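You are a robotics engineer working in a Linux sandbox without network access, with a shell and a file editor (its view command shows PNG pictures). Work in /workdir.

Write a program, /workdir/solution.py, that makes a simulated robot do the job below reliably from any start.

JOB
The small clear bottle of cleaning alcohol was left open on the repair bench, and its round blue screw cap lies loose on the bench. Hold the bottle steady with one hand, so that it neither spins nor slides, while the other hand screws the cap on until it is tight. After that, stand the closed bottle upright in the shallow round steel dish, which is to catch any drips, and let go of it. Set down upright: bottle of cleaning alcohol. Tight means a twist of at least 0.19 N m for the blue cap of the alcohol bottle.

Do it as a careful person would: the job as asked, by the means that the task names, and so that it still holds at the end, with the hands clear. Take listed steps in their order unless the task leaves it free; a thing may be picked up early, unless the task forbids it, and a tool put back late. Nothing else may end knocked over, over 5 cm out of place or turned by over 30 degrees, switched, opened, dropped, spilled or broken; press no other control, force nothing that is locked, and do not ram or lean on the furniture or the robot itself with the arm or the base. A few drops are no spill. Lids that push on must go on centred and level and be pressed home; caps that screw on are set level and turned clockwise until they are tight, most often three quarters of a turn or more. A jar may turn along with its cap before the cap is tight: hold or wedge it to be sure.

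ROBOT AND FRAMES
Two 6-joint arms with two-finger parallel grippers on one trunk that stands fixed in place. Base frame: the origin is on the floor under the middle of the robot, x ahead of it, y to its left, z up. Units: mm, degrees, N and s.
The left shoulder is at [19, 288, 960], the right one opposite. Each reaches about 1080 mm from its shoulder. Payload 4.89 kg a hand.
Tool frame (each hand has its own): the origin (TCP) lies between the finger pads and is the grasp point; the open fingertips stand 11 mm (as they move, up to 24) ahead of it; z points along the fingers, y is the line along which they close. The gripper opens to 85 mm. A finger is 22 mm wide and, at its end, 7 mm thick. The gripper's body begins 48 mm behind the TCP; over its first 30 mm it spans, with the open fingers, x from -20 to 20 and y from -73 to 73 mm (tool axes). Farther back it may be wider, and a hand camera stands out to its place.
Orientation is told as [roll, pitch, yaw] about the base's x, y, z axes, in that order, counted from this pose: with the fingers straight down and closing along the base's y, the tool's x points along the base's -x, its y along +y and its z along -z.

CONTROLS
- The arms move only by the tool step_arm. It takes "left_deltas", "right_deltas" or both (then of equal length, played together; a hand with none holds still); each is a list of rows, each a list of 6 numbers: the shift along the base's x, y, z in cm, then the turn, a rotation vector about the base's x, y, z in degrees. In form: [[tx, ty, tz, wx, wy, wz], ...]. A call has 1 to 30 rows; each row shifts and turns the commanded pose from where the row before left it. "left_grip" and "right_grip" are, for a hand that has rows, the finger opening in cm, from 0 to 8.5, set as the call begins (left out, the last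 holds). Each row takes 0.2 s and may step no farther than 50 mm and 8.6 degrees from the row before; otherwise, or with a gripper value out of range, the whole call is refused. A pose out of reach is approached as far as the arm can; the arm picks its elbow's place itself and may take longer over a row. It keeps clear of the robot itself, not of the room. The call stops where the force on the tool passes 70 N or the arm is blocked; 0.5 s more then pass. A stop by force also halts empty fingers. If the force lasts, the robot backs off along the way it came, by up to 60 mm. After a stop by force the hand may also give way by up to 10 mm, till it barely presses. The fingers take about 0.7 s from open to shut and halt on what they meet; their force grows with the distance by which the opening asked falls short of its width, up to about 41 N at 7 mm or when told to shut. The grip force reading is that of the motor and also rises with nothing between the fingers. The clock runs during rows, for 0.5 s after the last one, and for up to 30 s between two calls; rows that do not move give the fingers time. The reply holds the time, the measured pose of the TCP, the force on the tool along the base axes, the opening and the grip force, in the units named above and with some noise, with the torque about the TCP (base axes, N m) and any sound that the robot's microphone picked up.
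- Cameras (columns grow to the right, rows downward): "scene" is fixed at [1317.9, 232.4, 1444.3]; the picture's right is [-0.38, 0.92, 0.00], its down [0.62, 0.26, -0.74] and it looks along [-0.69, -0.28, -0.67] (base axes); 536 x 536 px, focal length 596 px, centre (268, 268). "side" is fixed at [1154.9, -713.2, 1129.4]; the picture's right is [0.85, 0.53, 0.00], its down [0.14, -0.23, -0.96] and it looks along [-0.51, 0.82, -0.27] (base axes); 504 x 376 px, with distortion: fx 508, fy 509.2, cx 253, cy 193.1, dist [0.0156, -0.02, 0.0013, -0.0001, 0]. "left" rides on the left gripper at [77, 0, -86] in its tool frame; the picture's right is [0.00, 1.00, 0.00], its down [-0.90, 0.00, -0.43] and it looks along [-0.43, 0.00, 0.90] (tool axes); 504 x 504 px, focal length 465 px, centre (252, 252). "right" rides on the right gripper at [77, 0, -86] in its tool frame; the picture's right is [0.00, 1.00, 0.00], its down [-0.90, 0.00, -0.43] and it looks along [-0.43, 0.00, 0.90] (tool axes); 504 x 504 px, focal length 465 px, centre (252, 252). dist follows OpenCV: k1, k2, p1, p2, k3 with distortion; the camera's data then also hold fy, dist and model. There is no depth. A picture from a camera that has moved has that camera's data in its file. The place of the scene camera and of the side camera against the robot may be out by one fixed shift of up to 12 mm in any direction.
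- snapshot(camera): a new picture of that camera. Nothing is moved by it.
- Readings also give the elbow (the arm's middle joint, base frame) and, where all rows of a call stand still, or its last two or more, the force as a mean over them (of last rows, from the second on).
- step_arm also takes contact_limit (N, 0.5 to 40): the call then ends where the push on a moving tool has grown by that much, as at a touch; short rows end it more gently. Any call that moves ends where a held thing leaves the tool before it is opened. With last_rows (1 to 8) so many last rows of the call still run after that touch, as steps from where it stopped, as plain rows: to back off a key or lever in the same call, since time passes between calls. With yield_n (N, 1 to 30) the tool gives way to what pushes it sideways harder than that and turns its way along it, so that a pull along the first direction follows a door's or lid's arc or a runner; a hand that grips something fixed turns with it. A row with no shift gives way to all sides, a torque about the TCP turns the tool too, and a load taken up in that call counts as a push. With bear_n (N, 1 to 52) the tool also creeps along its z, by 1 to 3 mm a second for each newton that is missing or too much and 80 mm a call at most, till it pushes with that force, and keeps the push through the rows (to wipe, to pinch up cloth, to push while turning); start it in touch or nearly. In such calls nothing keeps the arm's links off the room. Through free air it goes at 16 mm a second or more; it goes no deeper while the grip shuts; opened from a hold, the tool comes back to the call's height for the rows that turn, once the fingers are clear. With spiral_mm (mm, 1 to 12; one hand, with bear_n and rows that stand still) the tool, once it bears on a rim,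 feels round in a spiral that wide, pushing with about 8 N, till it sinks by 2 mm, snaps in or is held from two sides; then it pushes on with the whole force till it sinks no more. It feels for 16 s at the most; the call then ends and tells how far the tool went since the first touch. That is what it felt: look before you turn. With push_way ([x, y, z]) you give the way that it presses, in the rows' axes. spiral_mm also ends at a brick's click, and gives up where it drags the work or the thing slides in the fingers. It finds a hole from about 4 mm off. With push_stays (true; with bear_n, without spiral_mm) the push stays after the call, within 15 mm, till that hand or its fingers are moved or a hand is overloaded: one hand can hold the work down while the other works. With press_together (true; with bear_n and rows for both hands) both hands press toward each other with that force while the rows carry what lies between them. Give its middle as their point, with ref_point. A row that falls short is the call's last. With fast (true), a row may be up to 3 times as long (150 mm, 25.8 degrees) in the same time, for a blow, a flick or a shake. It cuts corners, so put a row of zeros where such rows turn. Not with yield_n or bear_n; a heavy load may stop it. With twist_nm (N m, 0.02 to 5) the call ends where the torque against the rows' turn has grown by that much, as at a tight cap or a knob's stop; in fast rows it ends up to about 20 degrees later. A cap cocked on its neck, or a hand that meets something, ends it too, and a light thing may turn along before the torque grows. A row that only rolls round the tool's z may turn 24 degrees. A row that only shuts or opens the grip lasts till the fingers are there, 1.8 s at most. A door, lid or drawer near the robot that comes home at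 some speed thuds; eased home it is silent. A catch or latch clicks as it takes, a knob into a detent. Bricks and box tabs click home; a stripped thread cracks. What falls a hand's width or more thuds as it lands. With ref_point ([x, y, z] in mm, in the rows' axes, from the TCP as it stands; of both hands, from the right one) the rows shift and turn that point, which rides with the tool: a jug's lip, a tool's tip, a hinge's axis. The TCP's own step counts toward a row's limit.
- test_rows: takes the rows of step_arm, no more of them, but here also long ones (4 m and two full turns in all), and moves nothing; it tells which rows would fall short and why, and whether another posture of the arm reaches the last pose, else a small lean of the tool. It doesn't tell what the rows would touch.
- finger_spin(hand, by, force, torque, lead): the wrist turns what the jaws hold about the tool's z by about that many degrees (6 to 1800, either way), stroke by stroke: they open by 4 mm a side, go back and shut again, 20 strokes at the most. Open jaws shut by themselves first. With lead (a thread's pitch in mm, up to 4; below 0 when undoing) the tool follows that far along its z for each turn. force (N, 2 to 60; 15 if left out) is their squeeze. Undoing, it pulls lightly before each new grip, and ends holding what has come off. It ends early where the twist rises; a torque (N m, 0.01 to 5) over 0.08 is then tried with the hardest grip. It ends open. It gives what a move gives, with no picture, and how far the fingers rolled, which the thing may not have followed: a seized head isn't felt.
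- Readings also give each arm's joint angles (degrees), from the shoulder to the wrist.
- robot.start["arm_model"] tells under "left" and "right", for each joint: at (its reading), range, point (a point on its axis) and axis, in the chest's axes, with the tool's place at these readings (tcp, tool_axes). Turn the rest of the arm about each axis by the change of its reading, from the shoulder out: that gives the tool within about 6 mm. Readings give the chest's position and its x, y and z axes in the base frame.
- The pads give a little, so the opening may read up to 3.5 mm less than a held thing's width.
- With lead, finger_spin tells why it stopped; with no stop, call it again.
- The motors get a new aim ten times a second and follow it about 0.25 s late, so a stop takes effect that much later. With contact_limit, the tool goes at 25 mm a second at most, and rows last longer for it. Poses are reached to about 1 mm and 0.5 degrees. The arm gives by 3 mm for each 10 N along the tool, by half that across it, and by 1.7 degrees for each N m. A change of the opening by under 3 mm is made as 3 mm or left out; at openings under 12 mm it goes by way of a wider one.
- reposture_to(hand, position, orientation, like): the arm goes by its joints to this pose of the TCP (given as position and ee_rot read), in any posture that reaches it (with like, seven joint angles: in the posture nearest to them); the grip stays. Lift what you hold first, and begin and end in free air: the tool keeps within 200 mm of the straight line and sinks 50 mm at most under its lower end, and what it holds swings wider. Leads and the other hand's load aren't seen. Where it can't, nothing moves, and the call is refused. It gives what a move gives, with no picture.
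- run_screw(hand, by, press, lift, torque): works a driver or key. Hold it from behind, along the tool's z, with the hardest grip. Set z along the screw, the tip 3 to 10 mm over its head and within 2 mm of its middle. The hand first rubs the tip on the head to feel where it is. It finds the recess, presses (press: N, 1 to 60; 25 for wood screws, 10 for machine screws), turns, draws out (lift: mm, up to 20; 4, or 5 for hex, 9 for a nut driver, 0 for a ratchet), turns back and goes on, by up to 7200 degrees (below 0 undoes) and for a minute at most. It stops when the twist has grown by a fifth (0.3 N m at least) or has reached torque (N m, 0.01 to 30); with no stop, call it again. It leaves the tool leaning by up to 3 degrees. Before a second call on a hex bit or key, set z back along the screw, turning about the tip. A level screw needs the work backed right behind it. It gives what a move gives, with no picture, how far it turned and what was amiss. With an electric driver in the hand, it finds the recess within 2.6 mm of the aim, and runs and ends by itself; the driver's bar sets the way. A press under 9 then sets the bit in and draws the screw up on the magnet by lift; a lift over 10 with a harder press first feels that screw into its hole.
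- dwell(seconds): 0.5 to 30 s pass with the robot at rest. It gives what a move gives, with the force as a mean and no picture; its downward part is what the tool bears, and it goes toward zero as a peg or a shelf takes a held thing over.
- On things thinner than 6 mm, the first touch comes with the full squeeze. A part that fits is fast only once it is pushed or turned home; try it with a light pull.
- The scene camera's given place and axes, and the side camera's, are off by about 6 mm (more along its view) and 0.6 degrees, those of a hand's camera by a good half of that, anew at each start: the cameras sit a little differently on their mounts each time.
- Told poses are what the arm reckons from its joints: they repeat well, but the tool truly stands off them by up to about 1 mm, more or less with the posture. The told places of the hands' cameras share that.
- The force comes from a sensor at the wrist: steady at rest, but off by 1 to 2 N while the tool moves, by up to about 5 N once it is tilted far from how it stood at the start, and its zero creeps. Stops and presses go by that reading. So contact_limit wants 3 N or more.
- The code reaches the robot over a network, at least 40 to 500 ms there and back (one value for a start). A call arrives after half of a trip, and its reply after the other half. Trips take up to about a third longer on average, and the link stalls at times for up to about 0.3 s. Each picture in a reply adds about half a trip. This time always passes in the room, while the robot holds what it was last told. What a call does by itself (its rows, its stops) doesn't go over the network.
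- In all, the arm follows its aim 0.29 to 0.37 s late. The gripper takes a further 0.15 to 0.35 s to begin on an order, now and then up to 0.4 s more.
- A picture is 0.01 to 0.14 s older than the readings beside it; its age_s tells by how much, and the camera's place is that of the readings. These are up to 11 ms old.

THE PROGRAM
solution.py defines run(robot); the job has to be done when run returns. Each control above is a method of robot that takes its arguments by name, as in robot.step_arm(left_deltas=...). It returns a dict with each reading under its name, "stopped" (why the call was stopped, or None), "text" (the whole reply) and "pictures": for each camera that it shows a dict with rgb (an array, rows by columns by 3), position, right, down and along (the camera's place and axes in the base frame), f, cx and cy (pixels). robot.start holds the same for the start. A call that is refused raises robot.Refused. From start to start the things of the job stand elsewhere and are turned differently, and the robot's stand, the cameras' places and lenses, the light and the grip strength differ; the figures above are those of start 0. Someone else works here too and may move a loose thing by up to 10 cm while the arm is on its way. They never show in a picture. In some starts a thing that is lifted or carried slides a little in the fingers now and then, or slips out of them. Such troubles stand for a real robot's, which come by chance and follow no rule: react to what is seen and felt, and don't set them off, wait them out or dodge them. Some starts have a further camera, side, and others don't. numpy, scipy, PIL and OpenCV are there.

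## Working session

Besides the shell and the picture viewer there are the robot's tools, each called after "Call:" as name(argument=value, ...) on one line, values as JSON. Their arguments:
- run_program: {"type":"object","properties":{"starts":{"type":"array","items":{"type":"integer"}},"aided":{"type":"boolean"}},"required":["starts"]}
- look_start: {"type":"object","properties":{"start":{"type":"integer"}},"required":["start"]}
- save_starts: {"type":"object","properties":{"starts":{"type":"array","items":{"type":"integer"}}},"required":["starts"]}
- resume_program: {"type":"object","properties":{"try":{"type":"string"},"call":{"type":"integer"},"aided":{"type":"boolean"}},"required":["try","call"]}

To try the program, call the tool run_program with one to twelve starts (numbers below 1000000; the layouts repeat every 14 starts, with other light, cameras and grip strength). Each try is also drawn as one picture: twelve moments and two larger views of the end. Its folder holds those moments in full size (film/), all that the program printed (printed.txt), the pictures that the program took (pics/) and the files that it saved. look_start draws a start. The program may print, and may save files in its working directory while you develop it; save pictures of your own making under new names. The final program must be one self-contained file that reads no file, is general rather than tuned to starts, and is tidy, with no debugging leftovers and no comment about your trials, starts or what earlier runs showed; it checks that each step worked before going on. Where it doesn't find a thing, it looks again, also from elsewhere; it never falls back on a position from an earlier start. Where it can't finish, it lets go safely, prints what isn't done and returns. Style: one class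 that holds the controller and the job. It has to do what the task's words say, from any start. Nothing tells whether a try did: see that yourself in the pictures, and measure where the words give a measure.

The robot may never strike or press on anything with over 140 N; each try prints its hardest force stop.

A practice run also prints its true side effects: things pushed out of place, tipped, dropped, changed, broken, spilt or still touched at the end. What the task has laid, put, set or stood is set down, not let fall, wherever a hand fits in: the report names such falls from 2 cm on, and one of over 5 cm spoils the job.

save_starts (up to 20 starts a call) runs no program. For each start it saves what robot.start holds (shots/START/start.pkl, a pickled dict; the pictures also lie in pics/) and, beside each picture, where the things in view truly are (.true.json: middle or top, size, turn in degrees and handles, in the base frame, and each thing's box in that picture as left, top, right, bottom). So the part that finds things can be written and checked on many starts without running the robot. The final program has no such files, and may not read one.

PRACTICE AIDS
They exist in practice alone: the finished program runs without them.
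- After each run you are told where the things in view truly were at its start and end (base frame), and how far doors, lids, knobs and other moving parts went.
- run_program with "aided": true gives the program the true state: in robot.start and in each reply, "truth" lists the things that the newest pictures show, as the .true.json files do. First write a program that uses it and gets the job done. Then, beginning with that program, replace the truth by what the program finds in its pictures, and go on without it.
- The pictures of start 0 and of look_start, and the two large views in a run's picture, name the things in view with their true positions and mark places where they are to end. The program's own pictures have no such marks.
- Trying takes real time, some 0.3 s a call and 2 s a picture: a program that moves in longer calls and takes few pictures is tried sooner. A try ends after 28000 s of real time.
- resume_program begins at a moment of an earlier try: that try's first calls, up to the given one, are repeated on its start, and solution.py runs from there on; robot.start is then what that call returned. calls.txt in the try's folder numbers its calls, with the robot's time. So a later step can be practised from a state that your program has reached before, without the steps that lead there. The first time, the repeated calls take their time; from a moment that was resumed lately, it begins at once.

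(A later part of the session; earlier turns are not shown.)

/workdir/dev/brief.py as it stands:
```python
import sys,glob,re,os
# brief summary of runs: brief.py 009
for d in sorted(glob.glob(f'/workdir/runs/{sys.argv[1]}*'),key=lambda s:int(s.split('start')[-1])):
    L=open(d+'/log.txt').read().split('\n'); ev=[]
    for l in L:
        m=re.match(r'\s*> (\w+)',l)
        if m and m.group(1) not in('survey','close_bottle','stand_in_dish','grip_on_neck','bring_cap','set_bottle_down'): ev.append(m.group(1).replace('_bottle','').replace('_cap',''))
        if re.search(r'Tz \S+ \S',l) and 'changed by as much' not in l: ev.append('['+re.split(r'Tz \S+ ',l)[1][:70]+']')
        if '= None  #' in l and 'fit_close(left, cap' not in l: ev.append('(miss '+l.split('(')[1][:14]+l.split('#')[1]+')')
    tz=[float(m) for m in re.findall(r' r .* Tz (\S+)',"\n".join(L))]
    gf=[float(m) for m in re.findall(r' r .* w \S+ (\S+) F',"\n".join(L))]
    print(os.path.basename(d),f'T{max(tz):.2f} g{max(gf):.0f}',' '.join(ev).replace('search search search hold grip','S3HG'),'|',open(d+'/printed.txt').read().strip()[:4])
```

Call:
run_program(starts=[3,10,20,21,22,23,24,25,26,27,28,29])

```text
start 3: the program ran to its end; ended at 195 s after 113 calls; force stops 0; side effects: alcohol bottle tipped; picture: runs/009_start3/film.png
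truly, at the start (base frame, mm): bottle of cleaning alcohol middle [737.0, 147.0, 810.0], turned -65.0 degrees; steel screw dish middle [940.0, 76.0, 772.0], turned -22.0 degrees; blue cap of the alcohol bottle middle [670.0, -42.0, 766.0], turned -90.0 degrees; white cotton wipe middle [644.0, -193.0, 760.0], its own corners [[608.0, -154.0, 760.0], [609.0, -225.0, 760.0], [679.0, -232.0, 760.0], [678.0, -161.0, 760.0]], 100% lying open; white diffuser plate middle [935.0, 393.0, 761.0], turned 0.0 degrees; brown power board middle [810.0, -142.0, 773.0], turned -82.0 degrees
truly, at the end (base frame, mm): bottle of cleaning alcohol middle [855.0, 101.0, 791.0], turned -111.0 degrees; steel screw dish middle [942.0, 76.0, 772.0], turned -21.0 degrees; blue cap of the alcohol bottle middle [895.0, 81.0, 798.0], turned -8.0 degrees; white cotton wipe middle [644.0, -193.0, 760.0], its own corners [[608.0, -154.0, 760.0], [609.0, -225.0, 760.0], [679.0, -232.0, 760.0], [678.0, -161.0, 760.0]], 100% lying open; brown power board middle [810.0, -142.0, 773.0], turned -82.0 degrees; white diffuser plate middle [935.0, 393.0, 761.0], turned 0.0 degrees; glass rinsing cup middle [980.0, -142.0, 785.0], turned -90.0 degrees
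truly, parts that move: top drawer of the chest slides from 0 (shut) to 380 (open) mm: 0 at the start, 0 to 0 on the way, 0 at the end; small drawer marked CLIPS slides from 0 (shut) to 110 (open) mm: 0 at the start, 0 to 0 on the way, 0 at the end; small drawer marked SCREWS slides from 0 (shut) to 110 (open) mm: 0 at the start, 0 to 0 on the way, 0 at the end; small drawer marked FUSES slides from 0 (shut) to 110 (open) mm: 0 at the start, 0 to 0 on the way, 0 at the end; small drawer marked CAPS 400V slides from 0 (shut) to 110 (open) mm: 0 at the start, 0 to 0 on the way, 0 at the end; small drawer marked SPACERS slides from 0 (shut) to 110 (open) mm: 0 at the start, 0 to 0 on the way, 0 at the end; small drawer marked DUDS slides from 0 (shut) to 110 (open) mm: 0 at the start, 0 to 0 on the way, 0 at the end; small drawer marked LENSES slides from 0 (shut) to 110 (open) mm: 0 at the start, 0 to 0 on the way, 0 at the end
Not done: the bottle is not in the dish (the bottle is nowhere to be seen).

start 10: the program ran to its end; ended at 175 s after 116 calls; force stops 0; side effects: none; picture: runs/009_start10/film.png
truly, at the start (base frame, mm): bottle of cleaning alcohol middle [785.0, 50.0, 810.0], turned -160.0 degrees; steel screw dish middle [918.0, -51.0, 772.0], turned 32.0 degrees; white cotton wipe middle [644.0, -243.0, 760.0], its own corners [[608.0, -204.0, 760.0], [609.0, -275.0, 760.0], [679.0, -282.0, 760.0], [678.0, -211.0, 760.0]], 100% lying open; blue cap of the alcohol bottle middle [712.0, -130.0, 766.0], turned -90.0 degrees; brown power board middle [852.0, -230.0, 773.0], turned -82.0 degrees; white diffuser plate middle [977.0, 305.0, 761.0], turned 0.0 degrees
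truly, at the end (base frame, mm): bottle of cleaning alcohol middle [915.0, -47.0, 814.0], turned -166.0 degrees; steel screw dish middle [918.0, -51.0, 772.0], turned 32.0 degrees; blue cap of the alcohol bottle middle [915.0, -47.0, 860.0], turned 3.0 degrees; brown power board middle [852.0, -230.0, 773.0], turned -82.0 degrees; white cotton wipe middle [644.0, -243.0, 760.0], its own corners [[608.0, -204.0, 760.0], [609.0, -275.0, 760.0], [679.0, -282.0, 760.0], [678.0, -211.0, 760.0]], 100% lying open; glass rinsing cup middle [1022.0, -230.0, 785.0], turned -90.0 degrees; white diffuser plate middle [977.0, 305.0, 761.0], turned 0.0 degrees; brown capacitor middle [1164.0, -50.0, 853.0], turned 0.0 degrees; brown capacitor middle [1172.0, -78.0, 853.0], turned 0.0 degrees; small drawer marked FEET middle [1188.0, -190.0, 967.0], slid to 0.0 (shut 0.0, open 110.0); small drawer marked CAPS 400V middle [1188.0, -78.0, 855.0], slid to 0.0 (shut 0.0, open 110.0); small drawer marked SCREWS middle [1188.0, -78.0, 799.0], slid to 0.0 (shut 0.0, open 110.0); small drawer marked FUSES middle [1188.0, -78.0, 911.0], slid to 0.0 (shut 0.0, open 110.0); small drawer marked SALVAGE middle [1188.0, -302.0, 967.0], slid to 0.0 (shut 0.0, open 110.0); small drawer marked LENSES middle [1188.0, -190.0, 911.0], slid to 0.0 (shut 0.0, open 110.0); small drawer marked RESISTORS middle [1188.0, -78.0, 967.0], slid to 0.0 (shut 0.0, open 110.0)
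truly, parts that move: small drawer marked SCREWS slides from 0 (shut) to 110 (open) mm: 0 at the start, 0 to 0 on the way, 0 at the end; small drawer marked CAPS 400V slides from 0 (shut) to 110 (open) mm: 0 at the start, 0 to 0 on the way, 0 at the end; small drawer marked FUSES slides from 0 (shut) to 110 (open) mm: 0 at the start, 0 to 0 on the way, 0 at the end; small drawer marked RESISTORS slides from 0 (shut) to 110 (open) mm: 0 at the start, 0 to 0 on the way, 0 at the end; small drawer marked FEET slides from 0 (shut) to 110 (open) mm: 0 at the start, 0 to 0 on the way, 0 at the end; small drawer marked SALVAGE slides from 0 (shut) to 110 (open) mm: 0 at the start, 0 to 0 on the way, 0 at the end; small drawer marked LENSES slides from 0 (shut) to 110 (open) mm: 0 at the start, 0 to 0 on the way, 0 at the end; small drawer marked CELLS slides from 0 (shut) to 110 (open) mm: 0 at the start, 0 to 0 on the way, 0 at the end
Done: the cap is tight and the bottle stands in the dish.

start 20: the program ran to its end; ended at 135 s after 90 calls; force stops 0; side effects: none; picture: runs/009_start20/film.png
truly, at the start (base frame, mm): bottle of cleaning alcohol middle [716.0, 16.0, 810.0], turned -157.0 degrees; steel screw dish middle [930.0, 19.0, 772.0], turned 72.0 degrees; white cotton wipe middle [644.0, -193.0, 760.0], its own corners [[608.0, -154.0, 760.0], [609.0, -225.0, 760.0], [679.0, -232.0, 760.0], [678.0, -161.0, 760.0]], 100% lying open; blue cap of the alcohol bottle middle [638.0, -80.0, 766.0], turned -90.0 degrees; brown power board middle [778.0, -180.0, 773.0], turned -82.0 degrees
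truly, at the end (base frame, mm): bottle of cleaning alcohol middle [932.0, 20.0, 814.0], turned -150.0 degrees; steel screw dish middle [930.0, 19.0, 772.0], turned 72.0 degrees; blue cap of the alcohol bottle middle [932.0, 20.0, 860.0], turned 54.0 degrees; brown power board middle [778.0, -180.0, 773.0], turned -82.0 degrees; glass rinsing cup middle [948.0, -180.0, 785.0], turned -90.0 degrees; white diffuser plate middle [903.0, 355.0, 761.0], turned 0.0 degrees; white cotton wipe middle [644.0, -193.0, 760.0], its own corners [[608.0, -154.0, 760.0], [609.0, -225.0, 760.0], [679.0, -232.0, 760.0], [678.0, -161.0, 760.0]], 100% lying open; brown capacitor middle [1164.0, 0.0, 853.0], turned 0.0 degrees; small drawer marked FEET middle [1188.0, -140.0, 967.0], slid to 0.0 (shut 0.0, open 110.0); brown capacitor middle [1172.0, -28.0, 853.0], turned 0.0 degrees; small drawer marked CAPS 400V middle [1188.0, -28.0, 855.0], slid to 0.0 (shut 0.0, open 110.0); small drawer marked SCREWS middle [1188.0, -28.0, 799.0], slid to 0.0 (shut 0.0, open 110.0); small drawer marked LENSES middle [1188.0, -140.0, 911.0], slid to 0.0 (shut 0.0, open 110.0); small drawer marked FUSES middle [1188.0, -28.0, 911.0], slid to 0.0 (shut 0.0, open 110.0); small drawer marked SALVAGE middle [1188.0, -252.0, 967.0], slid to 0.0 (shut 0.0, open 110.0); small drawer marked CELLS middle [1188.0, -252.0, 911.0], slid to 0.0 (shut 0.0, open 110.0)
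truly, parts that move: small drawer marked FEET slides from 0 (shut) to 110 (open) mm: 0 at the start, 0 to 0 on the way, 0 at the end; small drawer marked LENSES slides from 0 (shut) to 110 (open) mm: 0 at the start, 0 to 0 on the way, 0 at the end; small drawer marked SALVAGE slides from 0 (shut) to 110 (open) mm: 0 at the start, 0 to 0 on the way, 0 at the end; small drawer marked CELLS slides from 0 (shut) to 110 (open) mm: 0 at the start, 0 to 0 on the way, 0 at the end; small drawer marked SPACERS slides from 0 (shut) to 110 (open) mm: 0 at the start, 0 to 0 on the way, 0 at the end; small drawer marked DUDS slides from 0 (shut) to 110 (open) mm: 0 at the start, 0 to 0 on the way, 0 at the end; small drawer marked CLIPS slides from 0 (shut) to 110 (open) mm: 0 at the start, 0 to 0 on the way, 0 at the end; small drawer marked CAPS 35V slides from 0 (shut) to 110 (open) mm: 0 at the start, 0 to 0 on the way, 0 at the end
Done: the cap is tight and the bottle stands in the dish.

start 21: the program ran to its end; ended at 507 s after 342 calls; force stops 0; side effects: alcohol bottle tipped; spilled 42 ml or g; something was spilt; picture: runs/009_start21/film.png
truly, at the start (base frame, mm): bottle of cleaning alcohol middle [740.0, 139.0, 810.0], turned 120.0 degrees; steel screw dish middle [979.0, 94.0, 772.0], turned 69.0 degrees; white cotton wipe middle [644.0, -143.0, 760.0], its own corners [[608.0, -104.0, 760.0], [609.0, -175.0, 760.0], [679.0, -182.0, 760.0], [678.0, -111.0, 760.0]], 100% lying open; brown power board middle [810.0, -61.0, 773.0], turned -82.0 degrees; blue cap of the alcohol bottle middle [670.0, 39.0, 766.0], turned -90.0 degrees; glass rinsing cup middle [980.0, -61.0, 785.0], turned -90.0 degrees
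truly, at the end (base frame, mm): bottle of cleaning alcohol middle [770.0, 131.0, 784.0], turned 70.0 degrees; steel screw dish middle [979.0, 94.0, 772.0], turned 69.0 degrees; blue cap of the alcohol bottle middle [668.0, 40.0, 766.0], turned -62.0 degrees; brown power board middle [810.0, -61.0, 773.0], turned -82.0 degrees; white cotton wipe middle [644.0, -143.0, 760.0], its own corners [[608.0, -104.0, 760.0], [609.0, -175.0, 760.0], [679.0, -182.0, 760.0], [678.0, -111.0, 760.0]], 100% lying open; glass rinsing cup middle [980.0, -61.0, 785.0], turned -90.0 degrees; white diffuser plate middle [935.0, 474.0, 761.0], turned 0.0 degrees
truly, parts that move: small drawer marked CAPS 400V slides from 0 (shut) to 110 (open) mm: 0 at the start, 0 to 0 on the way, 0 at the end; small drawer marked FUSES slides from 0 (shut) to 110 (open) mm: 0 at the start, 0 to 0 on the way, 0 at the end; small drawer marked SCREWS slides from 0 (shut) to 110 (open) mm: 0 at the start, 0 to 0 on the way, 0 at the end; small drawer marked RESISTORS slides from 0 (shut) to 110 (open) mm: 0 at the start, 0 to 0 on the way, 0 at the end
Not done: the bottle is neither closed nor in the dish (the cap did not go on tight).

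start 22: the program ran to its end; ended at 132 s after 100 calls; force stops 0; side effects: none; picture: runs/009_start22/film.png
truly, at the start (base frame, mm): bottle of cleaning alcohol middle [718.0, 94.0, 810.0], turned -72.0 degrees; steel screw dish middle [836.0, 53.0, 772.0], turned 79.0 degrees; white cotton wipe middle [644.0, -243.0, 760.0], its own corners [[608.0, -204.0, 760.0], [609.0, -275.0, 760.0], [679.0, -282.0, 760.0], [678.0, -211.0, 760.0]], 100% lying open; blue cap of the alcohol bottle middle [670.0, -75.0, 766.0], turned -90.0 degrees; brown power board middle [810.0, -175.0, 773.0], turned -82.0 degrees; white diffuser plate middle [935.0, 360.0, 761.0], turned 0.0 degrees
truly, at the end (base frame, mm): bottle of cleaning alcohol middle [834.0, 52.0, 814.0], turned -75.0 degrees; steel screw dish middle [836.0, 53.0, 772.0], turned 79.0 degrees; blue cap of the alcohol bottle middle [834.0, 52.0, 860.0], turned 28.0 degrees; brown power board middle [810.0, -175.0, 773.0], turned -82.0 degrees; white cotton wipe middle [644.0, -243.0, 760.0], its own corners [[608.0, -204.0, 760.0], [609.0, -275.0, 760.0], [679.0, -282.0, 760.0], [678.0, -211.0, 760.0]], 100% lying open; white diffuser plate middle [935.0, 360.0, 761.0], turned 0.0 degrees; glass rinsing cup middle [980.0, -175.0, 785.0], turned -90.0 degrees
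truly, parts that move: top drawer of the chest slides from 0 (shut) to 380 (open) mm: 0 at the start, 0 to 0 on the way, 0 at the end; small drawer marked CAPS 400V slides from 0 (shut) to 110 (open) mm: 0 at the start, 0 to 0 on the way, 0 at the end; small drawer marked SCREWS slides from 0 (shut) to 110 (open) mm: 0 at the start, 0 to 0 on the way, 0 at the end; small drawer marked SPACERS slides from 0 (shut) to 110 (open) mm: 0 at the start, 0 to 0 on the way, 0 at the end; small drawer marked CLIPS slides from 0 (shut) to 110 (open) mm: 0 at the start, 0 to 0 on the way, 0 at the end
Done: the cap is tight and the bottle stands in the dish.

start 23: the program ran to its end; ended at 127 s after 98 calls; force stops 0; side effects: none; picture: runs/009_start23/film.png
truly, at the start (base frame, mm): bottle of cleaning alcohol middle [786.0, 71.0, 810.0], turned -22.0 degrees; steel screw dish middle [1026.0, 181.0, 772.0], turned -97.0 degrees; white cotton wipe middle [694.0, -143.0, 760.0], its own corners [[658.0, -104.0, 760.0], [659.0, -175.0, 760.0], [730.0, -182.0, 760.0], [728.0, -111.0, 760.0]], 100% lying open; blue cap of the alcohol bottle middle [720.0, 29.0, 766.0], turned -90.0 degrees
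truly, at the end (base frame, mm): bottle of cleaning alcohol middle [1028.0, 181.0, 814.0], turned 24.0 degrees; steel screw dish middle [1026.0, 181.0, 772.0], turned -97.0 degrees; blue cap of the alcohol bottle middle [1028.0, 181.0, 860.0], turned 106.0 degrees; brown power board middle [860.0, -71.0, 773.0], turned -82.0 degrees; white diffuser plate middle [985.0, 464.0, 761.0], turned 0.0 degrees; glass rinsing cup middle [1030.0, -71.0, 785.0], turned -90.0 degrees; white cotton wipe middle [694.0, -143.0, 760.0], its own corners [[658.0, -104.0, 760.0], [659.0, -175.0, 760.0], [730.0, -182.0, 760.0], [728.0, -111.0, 760.0]], 100% lying open; small drawer marked CAPS 400V middle [1238.0, 22.0, 855.0], slid to 0.0 (shut 0.0, open 110.0); small drawer marked SCREWS middle [1238.0, 22.0, 799.0], slid to 0.0 (shut 0.0, open 110.0); small drawer marked FUSES middle [1238.0, 22.0, 911.0], slid to 0.0 (shut 0.0, open 110.0); small drawer marked RESISTORS middle [1238.0, 22.0, 967.0], slid to 0.0 (shut 0.0, open 110.0); small drawer marked FEET middle [1238.0, -90.0, 967.0], slid to 0.0 (shut 0.0, open 110.0); small drawer marked LENSES middle [1238.0, -90.0, 911.0], slid to 0.0 (shut 0.0, open 110.0); small drawer marked SPACERS middle [1238.0, -90.0, 855.0], slid to 0.0 (shut 0.0, open 110.0); small drawer marked SALVAGE middle [1238.0, -202.0, 967.0], slid to 0.0 (shut 0.0, open 110.0)
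truly, parts that move: small drawer marked RESISTORS slides from 0 (shut) to 110 (open) mm: 0 at the start, 0 to 0 on the way, 0 at the end; small drawer marked FEET slides from 0 (shut) to 110 (open) mm: 0 at the start, 0 to 0 on the way, 0 at the end; small drawer marked FUSES slides from 0 (shut) to 110 (open) mm: 0 at the start, 0 to 0 on the way, 0 at the end; small drawer marked LENSES slides from 0 (shut) to 110 (open) mm: 0 at the start, 0 to 0 on the way, 0 at the end; small drawer marked CAPS 400V slides from 0 (shut) to 110 (open) mm: 0 at the start, 0 to 0 on the way, 0 at the end; small drawer marked SALVAGE slides from 0 (shut) to 110 (open) mm: 0 at the start, 0 to 0 on the way, 0 at the end; small drawer marked SPACERS slides from 0 (shut) to 110 (open) mm: 0 at the start, 0 to 0 on the way, 0 at the end; small drawer marked CELLS slides from 0 (shut) to 110 (open) mm: 0 at the start, 0 to 0 on the way, 0 at the end
Done: the cap is tight and the bottle stands in the dish.

start 24: the program ran to its end; ended at 122 s after 86 calls; force stops 0; side effects: none; picture: runs/009_start24/film.png
truly, at the start (base frame, mm): bottle of cleaning alcohol middle [785.0, 50.0, 810.0], turned -160.0 degrees; steel screw dish middle [918.0, -51.0, 772.0], turned 32.0 degrees; white cotton wipe middle [644.0, -243.0, 760.0], its own corners [[608.0, -204.0, 760.0], [609.0, -275.0, 760.0], [679.0, -282.0, 760.0], [678.0, -211.0, 760.0]], 100% lying open; blue cap of the alcohol bottle middle [712.0, -130.0, 766.0], turned -90.0 degrees; brown power board middle [852.0, -230.0, 773.0], turned -82.0 degrees
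truly, at the end (base frame, mm): bottle of cleaning alcohol middle [918.0, -53.0, 814.0], turned -161.0 degrees; steel screw dish middle [918.0, -51.0, 772.0], turned 32.0 degrees; blue cap of the alcohol bottle middle [918.0, -53.0, 860.0], turned 8.0 degrees; brown power board middle [852.0, -230.0, 773.0], turned -82.0 degrees; white cotton wipe middle [644.0, -243.0, 760.0], its own corners [[608.0, -204.0, 760.0], [609.0, -275.0, 760.0], [679.0, -282.0, 760.0], [678.0, -211.0, 760.0]], 100% lying open; glass rinsing cup middle [1022.0, -230.0, 785.0], turned -90.0 degrees; white diffuser plate middle [977.0, 305.0, 761.0], turned 0.0 degrees; brown capacitor middle [1164.0, -50.0, 853.0], turned 0.0 degrees; brown capacitor middle [1172.0, -78.0, 853.0], turned 0.0 degrees; small drawer marked CAPS 400V middle [1188.0, -78.0, 855.0], slid to 0.0 (shut 0.0, open 110.0); small drawer marked SCREWS middle [1188.0, -78.0, 799.0], slid to 0.0 (shut 0.0, open 110.0); small drawer marked FUSES middle [1188.0, -78.0, 911.0], slid to 0.0 (shut 0.0, open 110.0); small drawer marked RESISTORS middle [1188.0, -78.0, 967.0], slid to 0.0 (shut 0.0, open 110.0); small drawer marked SPACERS middle [1188.0, -190.0, 855.0], slid to 0.0 (shut 0.0, open 110.0); small drawer marked CLIPS middle [1188.0, -190.0, 799.0], slid to 0.0 (shut 0.0, open 110.0); small drawer marked DUDS middle [1188.0, -302.0, 855.0], slid to 0.0 (shut 0.0, open 110.0)
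truly, parts that move: small drawer marked SCREWS slides from 0 (shut) to 110 (open) mm: 0 at the start, 0 to 0 on the way, 0 at the end; small drawer marked CAPS 400V slides from 0 (shut) to 110 (open) mm: 0 at the start, 0 to 0 on the way, 0 at the end; small drawer marked FUSES slides from 0 (shut) to 110 (open) mm: 0 at the start, 0 to 0 on the way, 0 at the end; small drawer marked RESISTORS slides from 0 (shut) to 110 (open) mm: 0 at the start, 0 to 0 on the way, 0 at the end; small drawer marked SPACERS slides from 0 (shut) to 110 (open) mm: 0 at the start, 0 to 0 on the way, 0 at the end; small drawer marked DUDS slides from 0 (shut) to 110 (open) mm: 0 at the start, 0 to 0 on the way, 0 at the end; small drawer marked CLIPS slides from 0 (shut) to 110 (open) mm: 0 at the start, 0 to 0 on the way, 0 at the end; small drawer marked LENSES slides from 0 (shut) to 110 (open) mm: 0 at the start, 0 to 0 on the way, 0 at the end
Done: the cap is tight and the bottle stands in the dish.

start 25: the program ran to its end; ended at 44 s after 42 calls; force stops 0; side effects: none; picture: runs/009_start25/film.png
truly, at the start (base frame, mm): bottle of cleaning alcohol middle [835.0, 65.0, 810.0], turned 71.0 degrees; steel screw dish middle [965.0, 25.0, 772.0], turned 88.0 degrees; white cotton wipe middle [694.0, -193.0, 760.0], its own corners [[658.0, -154.0, 760.0], [659.0, -225.0, 760.0], [729.0, -232.0, 760.0], [728.0, -161.0, 760.0]], 100% lying open; blue cap of the alcohol bottle middle [761.0, -80.0, 766.0], turned -90.0 degrees; brown power board middle [901.0, -180.0, 773.0], turned -82.0 degrees; white diffuser plate middle [1026.0, 355.0, 761.0], turned 0.0 degrees
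truly, at the end (base frame, mm): bottle of cleaning alcohol middle [835.0, 65.0, 810.0], turned 71.0 degrees; steel screw dish middle [965.0, 25.0, 772.0], turned 88.0 degrees; blue cap of the alcohol bottle middle [761.0, -80.0, 766.0], turned -90.0 degrees; white cotton wipe middle [694.0, -193.0, 760.0], its own corners [[658.0, -154.0, 760.0], [659.0, -225.0, 760.0], [729.0, -232.0, 760.0], [728.0, -161.0, 760.0]], 100% lying open; brown power board middle [901.0, -180.0, 773.0], turned -82.0 degrees; white diffuser plate middle [1026.0, 355.0, 761.0], turned 0.0 degrees
Not done: the bottle is neither closed nor in the dish (the bottle could not be gripped).

start 26: the program ran to its end; ended at 107 s after 87 calls; force stops 0; side effects: none; picture: runs/009_start26/film.png
truly, at the start (base frame, mm): bottle of cleaning alcohol middle [789.0, -8.0, 810.0], turned -48.0 degrees; steel screw dish middle [950.0, -48.0, 772.0], turned 73.0 degrees; white cotton wipe middle [694.0, -243.0, 760.0], its own corners [[658.0, -204.0, 760.0], [659.0, -275.0, 760.0], [729.0, -282.0, 760.0], [728.0, -211.0, 760.0]], 100% lying open; blue cap of the alcohol bottle middle [765.0, -130.0, 766.0], turned -90.0 degrees; brown power board middle [905.0, -230.0, 773.0], turned -82.0 degrees
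truly, at the end (base frame, mm): bottle of cleaning alcohol middle [952.0, -49.0, 814.0], turned -45.0 degrees; steel screw dish middle [950.0, -48.0, 772.0], turned 73.0 degrees; blue cap of the alcohol bottle middle [952.0, -49.0, 860.0], turned 13.0 degrees; brown power board middle [905.0, -230.0, 773.0], turned -82.0 degrees; white cotton wipe middle [694.0, -243.0, 760.0], its own corners [[658.0, -204.0, 760.0], [659.0, -275.0, 760.0], [729.0, -282.0, 760.0], [728.0, -211.0, 760.0]], 100% lying open; glass rinsing cup middle [1075.0, -230.0, 785.0], turned -90.0 degrees; white diffuser plate middle [1030.0, 305.0, 761.0], turned 0.0 degrees; brown capacitor middle [1214.0, -50.0, 853.0], turned 0.0 degrees; brown capacitor middle [1222.0, -78.0, 853.0], turned 0.0 degrees; small drawer marked CAPS 400V middle [1238.0, -78.0, 855.0], slid to 0.0 (shut 0.0, open 110.0); small drawer marked SCREWS middle [1238.0, -78.0, 799.0], slid to 0.0 (shut 0.0, open 110.0); small drawer marked FUSES middle [1238.0, -78.0, 911.0], slid to 0.0 (shut 0.0, open 110.0); small drawer marked SPACERS middle [1238.0, -190.0, 855.0], slid to 0.0 (shut 0.0, open 110.0); small drawer marked DUDS middle [1238.0, -302.0, 855.0], slid to 0.0 (shut 0.0, open 110.0)
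truly, parts that move: small drawer marked FUSES slides from 0 (shut) to 110 (open) mm: 0 at the start, 0 to 0 on the way, 0 at the end; small drawer marked SPACERS slides from 0 (shut) to 110 (open) mm: 0 at the start, 0 to 0 on the way, 0 at the end; small drawer marked DUDS slides from 0 (shut) to 110 (open) mm: 0 at the start, 0 to 0 on the way, 0 at the end; small drawer marked CAPS 400V slides from 0 (shut) to 110 (open) mm: 0 at the start, 0 to 0 on the way, 0 at the end; small drawer marked SCREWS slides from 0 (shut) to 110 (open) mm: 0 at the start, 0 to 0 on the way, 0 at the end; small drawer marked CLIPS slides from 0 (shut) to 110 (open) mm: 0 at the start, 0 to 0 on the way, 0 at the end; small drawer marked LENSES slides from 0 (shut) to 110 (open) mm: 0 at the start, 0 to 0 on the way, 0 at the end
Done: the cap is tight and the bottle stands in the dish.

start 27: the program ran to its end; ended at 149 s after 114 calls; force stops 0; side effects: none; picture: runs/009_start27/film.png
truly, at the start (base frame, mm): bottle of cleaning alcohol middle [675.0, 24.0, 810.0], turned 25.0 degrees; steel screw dish middle [869.0, 48.0, 772.0], turned 68.0 degrees; white cotton wipe middle [644.0, -193.0, 760.0], its own corners [[608.0, -154.0, 760.0], [609.0, -225.0, 760.0], [679.0, -232.0, 760.0], [678.0, -161.0, 760.0]], 100% lying open; blue cap of the alcohol bottle middle [646.0, -80.0, 766.0], turned -90.0 degrees; brown power board middle [786.0, -180.0, 773.0], turned -82.0 degrees
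truly, at the end (base frame, mm): bottle of cleaning alcohol middle [869.0, 49.0, 814.0], turned 28.0 degrees; steel screw dish middle [869.0, 48.0, 772.0], turned 68.0 degrees; blue cap of the alcohol bottle middle [869.0, 49.0, 860.0], turned 20.0 degrees; brown power board middle [786.0, -180.0, 773.0], turned -82.0 degrees; white diffuser plate middle [911.0, 355.0, 761.0], turned 0.0 degrees; white cotton wipe middle [644.0, -193.0, 760.0], its own corners [[608.0, -154.0, 760.0], [609.0, -225.0, 760.0], [679.0, -232.0, 760.0], [678.0, -161.0, 760.0]], 100% lying open; glass rinsing cup middle [956.0, -180.0, 785.0], turned -90.0 degrees
truly, parts that move: small drawer marked CAPS 400V slides from 0 (shut) to 110 (open) mm: 0 at the start, 0 to 0 on the way, 0 at the end; small drawer marked SCREWS slides from 0 (shut) to 110 (open) mm: 0 at the start, 0 to 0 on the way, 0 at the end; small drawer marked SPACERS slides from 0 (shut) to 110 (open) mm: 0 at the start, 0 to 0 on the way, 0 at the end; small drawer marked CLIPS slides from 0 (shut) to 110 (open) mm: 0 at the start, 0 to 0 on the way, 0 at the end; small drawer marked FUSES slides from 0 (shut) to 110 (open) mm: 0 at the start, 0 to 0 on the way, 0 at the end; small drawer marked DUDS slides from 0 (shut) to 110 (open) mm: 0 at the start, 0 to 0 on the way, 0 at the end; small drawer marked CAPS 35V slides from 0 (shut) to 110 (open) mm: 0 at the start, 0 to 0 on the way, 0 at the end
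Done: the cap is tight and the bottle stands in the dish.

start 28: the program ran to its end; ended at 128 s after 88 calls; force stops 0; side effects: none; picture: runs/009_start28/film.png
truly, at the start (base frame, mm): bottle of cleaning alcohol middle [828.0, -79.0, 810.0], turned 68.0 degrees; steel screw dish middle [992.0, 13.0, 772.0], turned 59.0 degrees; white cotton wipe middle [644.0, -243.0, 760.0], its own corners [[608.0, -204.0, 760.0], [609.0, -275.0, 760.0], [679.0, -282.0, 760.0], [678.0, -211.0, 760.0]], 100% lying open; blue cap of the alcohol bottle middle [760.0, -130.0, 766.0], turned -90.0 degrees; brown power board middle [900.0, -230.0, 773.0], turned -82.0 degrees
truly, at the end (base frame, mm): bottle of cleaning alcohol middle [993.0, 13.0, 814.0], turned 114.0 degrees; steel screw dish middle [992.0, 13.0, 772.0], turned 59.0 degrees; blue cap of the alcohol bottle middle [993.0, 13.0, 860.0], turned 96.0 degrees; brown power board middle [900.0, -230.0, 773.0], turned -82.0 degrees; white diffuser plate middle [1025.0, 305.0, 761.0], turned 0.0 degrees; small drawer marked FEET middle [1188.0, -190.0, 967.0], slid to 0.0 (shut 0.0, open 110.0); small drawer marked RESISTORS middle [1188.0, -78.0, 967.0], slid to 0.0 (shut 0.0, open 110.0); glass rinsing cup middle [1070.0, -230.0, 785.0], turned -90.0 degrees; small drawer marked LENSES middle [1188.0, -190.0, 911.0], slid to 0.0 (shut 0.0, open 110.0); brown capacitor middle [1172.0, -78.0, 853.0], turned 0.0 degrees; small drawer marked FUSES middle [1188.0, -78.0, 911.0], slid to 0.0 (shut 0.0, open 110.0); small drawer marked CAPS 400V middle [1188.0, -78.0, 855.0], slid to 0.0 (shut 0.0, open 110.0); small drawer marked SCREWS middle [1188.0, -78.0, 799.0], slid to 0.0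 (shut 0.0, open 110.0); small drawer marked SALVAGE middle [1188.0, -302.0, 967.0], slid to 0.0 (shut 0.0, open 110.0); small drawer marked SPACERS middle [1188.0, -190.0, 855.0], slid to 0.0 (shut 0.0, open 110.0); small drawer marked CELLS middle [1188.0, -302.0, 911.0], slid to 0.0 (shut 0.0, open 110.0)
truly, parts that move: small drawer marked FUSES slides from 0 (shut) to 110 (open) mm: 0 at the start, 0 to 0 on the way, 0 at the end; small drawer marked CAPS 400V slides from 0 (shut) to 110 (open) mm: 0 at the start, 0 to 0 on the way, 0 at the end; small drawer marked RESISTORS slides from 0 (shut) to 110 (open) mm: 0 at the start, 0 to 0 on the way, 0 at the end; small drawer marked SCREWS slides from 0 (shut) to 110 (open) mm: 0 at the start, 0 to 0 on the way, 0 at the end; small drawer marked CLIPS slides from 0 (shut) to 110 (open) mm: 0 at the start, 0 to 0 on the way, 0 at the end; small drawer marked SPACERS slides from 0 (shut) to 110 (open) mm: 0 at the start, 0 to 0 on the way, 0 at the end; small drawer marked LENSES slides from 0 (shut) to 110 (open) mm: 0 at the start, 0 to 0 on the way, 0 at the end; small drawer marked FEET slides from 0 (shut) to 110 (open) mm: 0 at the start, 0 to 0 on the way, 0 at the end
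Done: the cap is tight and the bottle stands in the dish.

start 29: the program ran to its end; ended at 153 s after 136 calls; force stops 0; side effects: none; picture: runs/009_start29/film.png
truly, at the start (base frame, mm): bottle of cleaning alcohol middle [723.0, -55.0, 810.0], turned 10.0 degrees; steel screw dish middle [957.0, -70.0, 772.0], turned 68.0 degrees; white cotton wipe middle [644.0, -243.0, 760.0], its own corners [[608.0, -204.0, 760.0], [609.0, -275.0, 760.0], [679.0, -282.0, 760.0], [678.0, -211.0, 760.0]], 100% lying open; blue cap of the alcohol bottle middle [670.0, -162.0, 766.0], turned -90.0 degrees; white diffuser plate middle [935.0, 273.0, 761.0], turned 0.0 degrees; brown power board middle [810.0, -262.0, 773.0], turned -82.0 degrees
truly, at the end (base frame, mm): bottle of cleaning alcohol middle [958.0, -72.0, 814.0], turned 21.0 degrees; steel screw dish middle [957.0, -70.0, 772.0], turned 68.0 degrees; blue cap of the alcohol bottle middle [958.0, -72.0, 860.0], turned 27.0 degrees; brown power board middle [810.0, -262.0, 773.0], turned -82.0 degrees; glass rinsing cup middle [980.0, -262.0, 785.0], turned -90.0 degrees; white diffuser plate middle [935.0, 273.0, 761.0], turned 0.0 degrees; white cotton wipe middle [644.0, -243.0, 760.0], its own corners [[608.0, -204.0, 760.0], [609.0, -275.0, 760.0], [679.0, -282.0, 760.0], [678.0, -211.0, 760.0]], 100% lying open; brown capacitor middle [1172.0, -78.0, 853.0], turned 0.0 degrees; small drawer marked CAPS 400V middle [1188.0, -78.0, 855.0], slid to 0.0 (shut 0.0, open 110.0); small drawer marked SCREWS middle [1188.0, -78.0, 799.0], slid to 0.0 (shut 0.0, open 110.0); small drawer marked FUSES middle [1188.0, -78.0, 911.0], slid to 0.0 (shut 0.0, open 110.0); small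 drawer marked LENSES middle [1188.0, -190.0, 911.0], slid to 0.0 (shut 0.0, open 110.0); small drawer marked CELLS middle [1188.0, -302.0, 911.0], slid to 0.0 (shut 0.0, open 110.0); small drawer marked SPACERS middle [1188.0, -190.0, 855.0], slid to 0.0 (shut 0.0, open 110.0); small drawer marked CLIPS middle [1188.0, -190.0, 799.0], slid to 0.0 (shut 0.0, open 110.0); small drawer marked DUDS middle [1188.0, -302.0, 855.0], slid to 0.0 (shut 0.0, open 110.0)
truly, parts that move: small drawer marked CELLS slides from 0 (shut) to 110 (open) mm: 0 at the start, 0 to 0 on the way, 0 at the end; small drawer marked SPACERS slides from 0 (shut) to 110 (open) mm: 0 at the start, 0 to 0 on the way, 0 at the end; small drawer marked DUDS slides from 0 (shut) to 110 (open) mm: 0 at the start, 0 to 0 on the way, 0 at the end; small drawer marked CLIPS slides from 0 (shut) to 110 (open) mm: 0 at the start, 0 to 0 on the way, 0 at the end; small drawer marked CAPS 35V slides from 0 (shut) to 110 (open) mm: 0 at the start, 0 to 0 on the way, 0 at the end; small drawer marked SCREWS slides from 0 (shut) to 110 (open) mm: 0 at the start, 0 to 0 on the way, 0 at the end; small drawer marked FEET slides from 0 (shut) to 110 (open) mm: 0 at the start, 0 to 0 on the way, 0 at the end; small drawer marked LENSES slides from 0 (shut) to 110 (open) mm: 0 at the start, 0 to 0 on the way, 0 at the end
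Done: the cap is tight and the bottle stands in the dish.
```

```bash
cd /workdir; python3 dev/brief.py 009 | cut -c1-420; echo; sed -n 1,42p runs/009_start25/log.txt | cut -c1-170
```

```text
009_start3 T0.36 g38 S3HG (miss right, cap, [722  0.33) pick (miss right, cap, [625  0.00) search (miss right, cap) = 26 ) (miss left, cap) = N27 ) [stopped in row 3 (right hand): the held thing left the tool; the comma] set screw carry [stopped in row 4 (left hand): the held thing left the tool; the comman] (miss left, bottle, 89  0.28 0.27 0.30 0.25) search (miss left, bottle) 90  0.24 0.32 0.28) (miss right, bottl
009_start10 T0.34 g40 S3HG pick set screw carry [stopped in row 6 (left hand): the held thing left the tool; the comman] hold grip carry | Done
009_start20 T0.33 g30 S3HG pick set screw carry | Done
009_start21 T0.03 g21 search (miss right, cap) = 2 ) search search hold grip screw (miss right, cap, [724  0.18) [stopped in row 8 (right hand): the held thing left the tool; the comma] pick (miss right, cap, [632  0.20) search (miss right, cap) = 33 ) (miss left, cap) = N34  0.36) (miss side, cap) = N36 ) set put_back pick set put_back pick set put_back pick set put_back pick set put_back pick set put_back pick set 
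009_start22 T0.32 g46 S3HG pick [stopped in row 5 (right hand): the held thing left the tool; the comma] pick set screw carry | Done
009_start23 T0.31 g25 S3HG pick shift grip set screw carry (miss right, dish, [89  0.40 0.40 0.22 0.18) | Done
009_start24 T0.38 g26 S3HG pick set screw carry | Done
009_start25 T0.04 g0 search search search hold (miss left, bottle, 10  0.76 0.76 0.34 0.33) search (miss left, bottle, 16  0.77 0.77 0.77 0.20) search (miss left, bottle, 22  0.77 0.77 0.33 0.22) search (miss left, bottle, 28  0.76 0.76 0.33 0.23) search (miss left, bottle, 34  0.77 0.77 0.77 0.19) search (miss left, bottle, 40  0.77 0.77 0.77 0.20) search let_go | Not 
009_start26 T0.30 g22 search (miss right, cap) = 2 ) search search hold grip pick set screw carry | Done
009_start27 T0.35 g26 S3HG pick set screw carry [stopped in row 6 (left hand): the held thing left the tool; the comman] hold grip carry | Done
009_start28 T0.30 g30 S3HG pick set screw carry | Done
009_start29 T0.31 g35 S3HG pick set screw carry [stopped in row 4 (left hand): the held thing left the tool; the comman] hold grip carry [stopped in row 6 (left hand): the held thing left the tool; the comman] hold grip carry | Done

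 > survey t=0.0
    1 t=3.7 l [539.9, 220.1, 1020.0] [0.1, 69.9, 152.0] w 85.1 0.0 F [0.9, -0.4, -3.4] Tz 0.02 
  > search t=3.7
   . sight(right, cap) = [760.8 -78.8 755.8]  #2  0.91
  < search(cap) = [760.8 -78.8 755.8]
    3 t=6.0 r [584.2, -161.4, 1040.3] [0.0, -15.1, 24.9] w 85.1 0.1 F [0.7, -0.9, 0.0] Tz 0.04 
  . sight(right, cap, [760.8 -78.8 755.8]) = [766.1 -77.5 751.7]  #4  0.90 0.90
  > search t=6.0
   . sight(left, dish) = [980.5  18.3 751.7]  #5  0.57 0.33 0.26
  < search(dish) = [980.5  18.3 751.7]
  > search t=6.0
   . sight(left, bottle) = [847.9  59.1 751.7]  #6  0.67 0.37 0.18
  < search(bottle) = [847.9  59.1 751.7]
 < survey() = None
 > hold_bottle t=6.0
  . plan() = ([787.9  59.1 751.7], -24.6)  #6 
    7 t=9.7 l [689.2, 131.4, 905.2] [0.0, 79.1, 155.7] w 85.1 0.0 F [-0.1, -0.4, -3.2] Tz 0.09 
  . sight(left, bottle, [847.9  59.1 751.7]) = [846.7  60.3 751.7]  #8  0.64 0.64 0.27 0.24
    9 t=11.7 l [729.5, 114.6, 815.6] [-0.2, 79.2, 155.0] w 85.1 0.1 F [0.2, 0.3, -3.3] Tz 0.0 
  . sight(left, bottle, [846.7  60.3 751.7]) = None  #10  0.76 0.76 0.34 0.33
    11 t=13.7 l [729.3, 114.2, 906.2] [-0.2, 79.1, 155.0] w 85.1 0.0 F [0.4, -0.2, -3.9] Tz 0.04 
  > search t=13.7
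   . sight(left, bottle) = [835.8  65.  761.1]  #12  0.69 0.22 0.24
  < search(bottle) = [835.8  65.  761.1]
  . plan() = ([795.8  65.  761.1], -24.6)  #12 
    13 t=15.6 l [678.0, 137.5, 914.9] [-0.2, 79.1, 155.0] w 85.1 0.1 F [0.8, -0.7, -3.6] Tz 0.06 
  . sight(left, bottle, [835.8  65.  761.1]) = [846.9  60.1 751.7]  #14  0.66 0.66 0.34 0.21
    15 t=17.7 l [729.4, 113.8, 815.7] [0.0, 79.0, 155.6] w 85.1 0.1 F [0.2, 0.1, -3.0] Tz 0.02 
  . sight(left, bottle, [846.9  60.1 751.7]) = None  #16  0.77 0.77 0.77 0.20
    17 t=19.7 l [729.8, 113.9, 905.7] [0.0, 78.9, 155.7] w 85.1 0.0 F [0.5, -0.3, -4.2] Tz 0.04 
  > search t=19.7
   . sight(left, bottle) = [836.   64.7 761. ]  #18  0.70 0.21 0.23
  < search(bottle) = [836.   64.7 761. ]
  . plan() = ([796.   64.7 761. ], -24.6)  #18 
    19 t=21.5 l [677.8, 137.2, 914.9] [-0.1, 78.9, 155.1] w 85.1 0.0 F [0.8, -0.1, -3.9] Tz 0.0 
  . sight(left, bottle, [836.   64.7 761. ]) = [846.6  60.2 751.7]  #20  0.66 0.66 0.24 0.21
    21 t=23.7 l [729.1, 113.9, 816.1] [0.1, 78.9, 155.7] w 85.1 0.1 F [-0.1, -0.7, -2.9] Tz 0.15 
  . sight(left, bottle, [846.6  60.2 751.7]) = None  #22  0.77 0.77 0.33 0.22
    23 t=25.7 l [729.2, 113.7, 905.7] [0.1, 78.9, 155.7] w 85.1 0.1 F [0.6, -0.1, -3.7] Tz 0.0 
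  > search t=25.7
   . sight(left, bottle) = [835.8  64.6 760.7]  #24  0.69 0.22 0.24
  < search(bottle) = [835.8  64.6 760.7]
```

```bash
cd /workdir; grep -n "close_bottle" runs/009_start21/log.txt | head -2; sed -n '/> close_bottle/,$p' runs/009_start21/log.txt | head -62 | cut -c1-170
```

```text
32: > close_bottle t=22.0
 > close_bottle t=22.0
  . fit_close(left, cap, [740.6 139.  853.1]) = ([752.4 133.8 839.2], [ 0. -0.  1.])  #19  0.57
  > screw t=22.0
   > grip_on_neck t=22.0
      20 t=24.8 r [496.6, -44.6, 1040.1] [0.0, -15.0, 25.2] w 45.2 0.2 F [0.2, 0.4, -0.4] Tz -0.01 
      21 t=27.4 r [736.3, 122.8, 1039.8] [0.0, -1.4, 25.2] w 45.2 0.1 F [-0.4, -0.1, 0.1] Tz 0.02 
      22 t=29.5 r [734.1, 121.4, 1038.7] [-0.4, -1.2, 118.8] w 45.2 0.1 F [-0.2, -0.2, 0.1] Tz 0.0 
      23 t=32.3 r [752.0, 133.7, 864.1] [0.0, -0.1, -172.5] w 45.2 0.0 F [-0.3, 0.4, 0.1] Tz 0.0 
    . fit_close(right, cap, [752.4 133.8 839.2], 5.0) = None  #24  0.18
      25 t=34.5 r [751.6, 137.0, 869.7] [-0.5, 0.2, -172.7] w 24.4 19.8 F [-1.3, 7.4, 8.4] Tz -0.11 
   < grip_on_neck([752.4 133.8 839.2], 187.5) = True
     26 t=35.7 r [751.6, 136.9, 869.7] [-0.5, 0.2, -172.7] w 24.4 20.1 F [-1.2, 7.6, 8.4] Tz -0.1 
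     27 t=38.8 r [754.6, 129.5, 873.2] [0.4, 0.9, 138.7] w 0.0 14.9 F [1.5, -0.5, 1.9] Tz -0.02 stopped in row 8 (right hand): the held thing left the tool; the commanded
     28 t=41.4 r [756.0, 129.7, 870.0] [0.5, 0.8, -157.2] w 0.0 15.2 F [4.6, 0.6, 1.6] Tz -0.04 
  < screw([752.4 133.8 839.2]) = False
    29 t=44.1 r [757.6, 128.0, 869.5] [0.8, 0.9, -157.0] w 46.0 0.1 F [3.9, -3.7, 0.1] Tz -0.01 
    30 t=48.1 r [755.1, 129.3, 869.7] [0.5, 0.7, -21.6] w 46.0 0.3 F [-0.4, -0.5, 0.2] Tz 0.01 
  . fit_close(left, cap, [740.6 139.  853.1]) = None  #31  0.32
  > pick_cap t=48.1
   . sight(right, cap, [672.8  41.6 758.6]) = None  #32  0.20
   > search t=48.1
    . sight(right, cap) = None  #33 
    . sight(left, cap) = None  #34  0.36
    . sight(scene, cap) = [656.1  43.7 755.9]  #35  0.86
    . sight(side, cap) = None  #36 
      37 t=51.9 r [754.7, 129.5, 973.7] [0.5, 0.7, -21.5] w 45.6 0.0 F [-0.5, -0.3, 0.1] Tz -0.01 
      38 t=55.1 r [496.7, -68.2, 1039.4] [0.0, -15.2, 34.7] w 45.6 0.0 F [0.6, 0.4, 0.2] Tz 0.02 
    . sight(right, cap) = [673.   42.7 757.4]  #39  0.89
   < search(cap) = [673.   42.7 757.4]
   . plan() = ([740.6 139.  758.9], -21.8)  #39 
     40 t=57.8 r [672.9, 41.9, 972.4] [-0.1, 0.2, 34.7] w 45.6 0.0 F [-0.4, 0.7, -0.4] Tz 0.0 
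     41 t=59.6 r [673.1, 42.1, 972.0] [0.1, 0.1, 99.9] w 45.6 0.2 F [-0.6, 0.4, -0.8] Tz 0.01 
     42 t=61.2 r [673.4, 42.7, 877.4] [0.0, 0.1, 99.8] w 45.6 0.0 F [0.1, 0.8, -0.4] Tz 0.0 
   . sight(right, cap, [673.   42.7 757.4]) = [669.3  39.9 759.8]  #43  0.91 0.91
     44 t=63.0 r [669.4, 40.1, 810.0] [0.0, 0.1, 100.3] w 45.6 0.1 F [-0.9, 0.2, 0.3] Tz 0.01 
   . sight(right, cap, [669.3  39.9 759.8]) = [669.4  39.8 759.7]  #45  0.90 0.90
     46 t=64.7 r [668.7, 39.3, 802.0] [-0.1, 0.1, 99.8] w 45.6 0.2 F [-0.8, 0.1, 0.0] Tz -0.01 
     47 t=67.4 r [669.4, 39.4, 782.0] [0.0, 0.1, 99.8] w 45.6 0.3 F [-0.1, 0.6, 1.2] Tz 0.01 stopped in row 10 (right hand): the force on the tool changed by as much as w
     48 t=68.6 r [669.4, 39.5, 784.9] [-0.1, 0.1, 99.8] w 45.6 0.1 F [-0.8, 0.3, 0.6] Tz 0.0 
     49 t=70.8 r [669.4, 39.5, 784.9] [-0.1, 0.1, 99.8] w 30.0 19.5 F [-0.6, 0.3, 0.6] Tz 0.01 
  < pick_cap() = True
  > bring_cap t=70.8
     50 t=72.7 r [669.5, 39.5, 905.1] [0.0, 0.1, 99.8] w 30.0 20.0 F [-0.2, -0.2, -0.2] Tz -0.01 
     51 t=73.9 r [696.7, 28.6, 905.6] [-0.1, 0.1, 99.8] w 30.0 20.0 F [0.0, 0.5, 0.0] Tz -0.02 
     52 t=75.8 r [696.7, 28.6, 905.6] [0.0, 0.0, 158.3] w 30.0 19.5 F [-0.2, -0.3, -0.1] Tz 0.01 
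     53 t=77.6 r [740.3, 139.2, 905.1] [0.0, 0.0, 158.5] w 30.0 19.5 F [-0.7, 0.0, -0.3] Tz 0.0 
  < bring_cap() = None
  > set_cap t=77.6
     54 t=79.5 r [740.2, 139.2, 889.9] [0.0, 0.0, 158.5] w 30.0 19.9 F [0.1, 0.9, 0.0] Tz 0.02 
   . fit_close(left, cap, [740.2 139.2 865.4], 10.0) = ([741.5 139.2 864.5], [ 0. -0.  1.])  #55  0.74
     56 t=81.2 r [740.5, 139.0, 890.8] [0.0, 0.0, 158.5] w 30.0 19.9 F [-0.1, 0.6, -0.2] Tz 0.01 
   . fit_close(left, cap, [740.6 139.  865.4], 10.0) = ([741.5 139.2 865.6], [ 0. -0.  1.])  #57  0.72
     58 t=83.0 r [738.8, 138.8, 890.8] [0.0, 0.0, 158.5] w 30.0 20.6 F [-0.3, 0.5, 0.2] Tz 0.0 
   . fit_close(left, cap, [740.6 139.  865.4], 10.0) = ([740.1 139.  865.6], [ 0. -0.  1.])  #59  0.73
     60 t=86.0 r [738.9, 138.8, 870.9] [0.0, 0.0, 158.5] w 30.0 20.0 F [-0.4, 0.4, -0.3] Tz 0.0 
  < set_cap() = None
  > put_cap_back t=86.0
     61 t=87.6 r [738.1, 138.9, 973.2] [0.0, 0.0, 158.5] w 30.0 19.7 F [-0.3, 0.0, -0.2] Tz 0.01 
     62 t=89.4 r [670.0, 39.6, 973.8] [0.0, 0.0, 158.4] w 30.0 19.8 F [-0.4, 0.7, -0.4] Tz 0.0 
     63 t=91.0 r [669.8, 39.7, 973.7] [-0.1, 0.0, 109.8] w 30.0 20.3 F [-0.6, 0.8, 0.0] Tz -0.01 
     64 t=93.1 r [669.4, 39.7, 803.6] [-0.1, 0.0, 109.9] w 30.0 19.8 F [-0.7, 0.0, 0.4] Tz 0.03 
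     65 t=95.6 r [669.7, 39.6, 785.0] [0.0, 0.0, 109.9] w 30.0 20.0 F [-0.7, 0.7, 1.2] Tz -0.03 stopped in row 9 (right hand): the force on the tool changed by as much as
```

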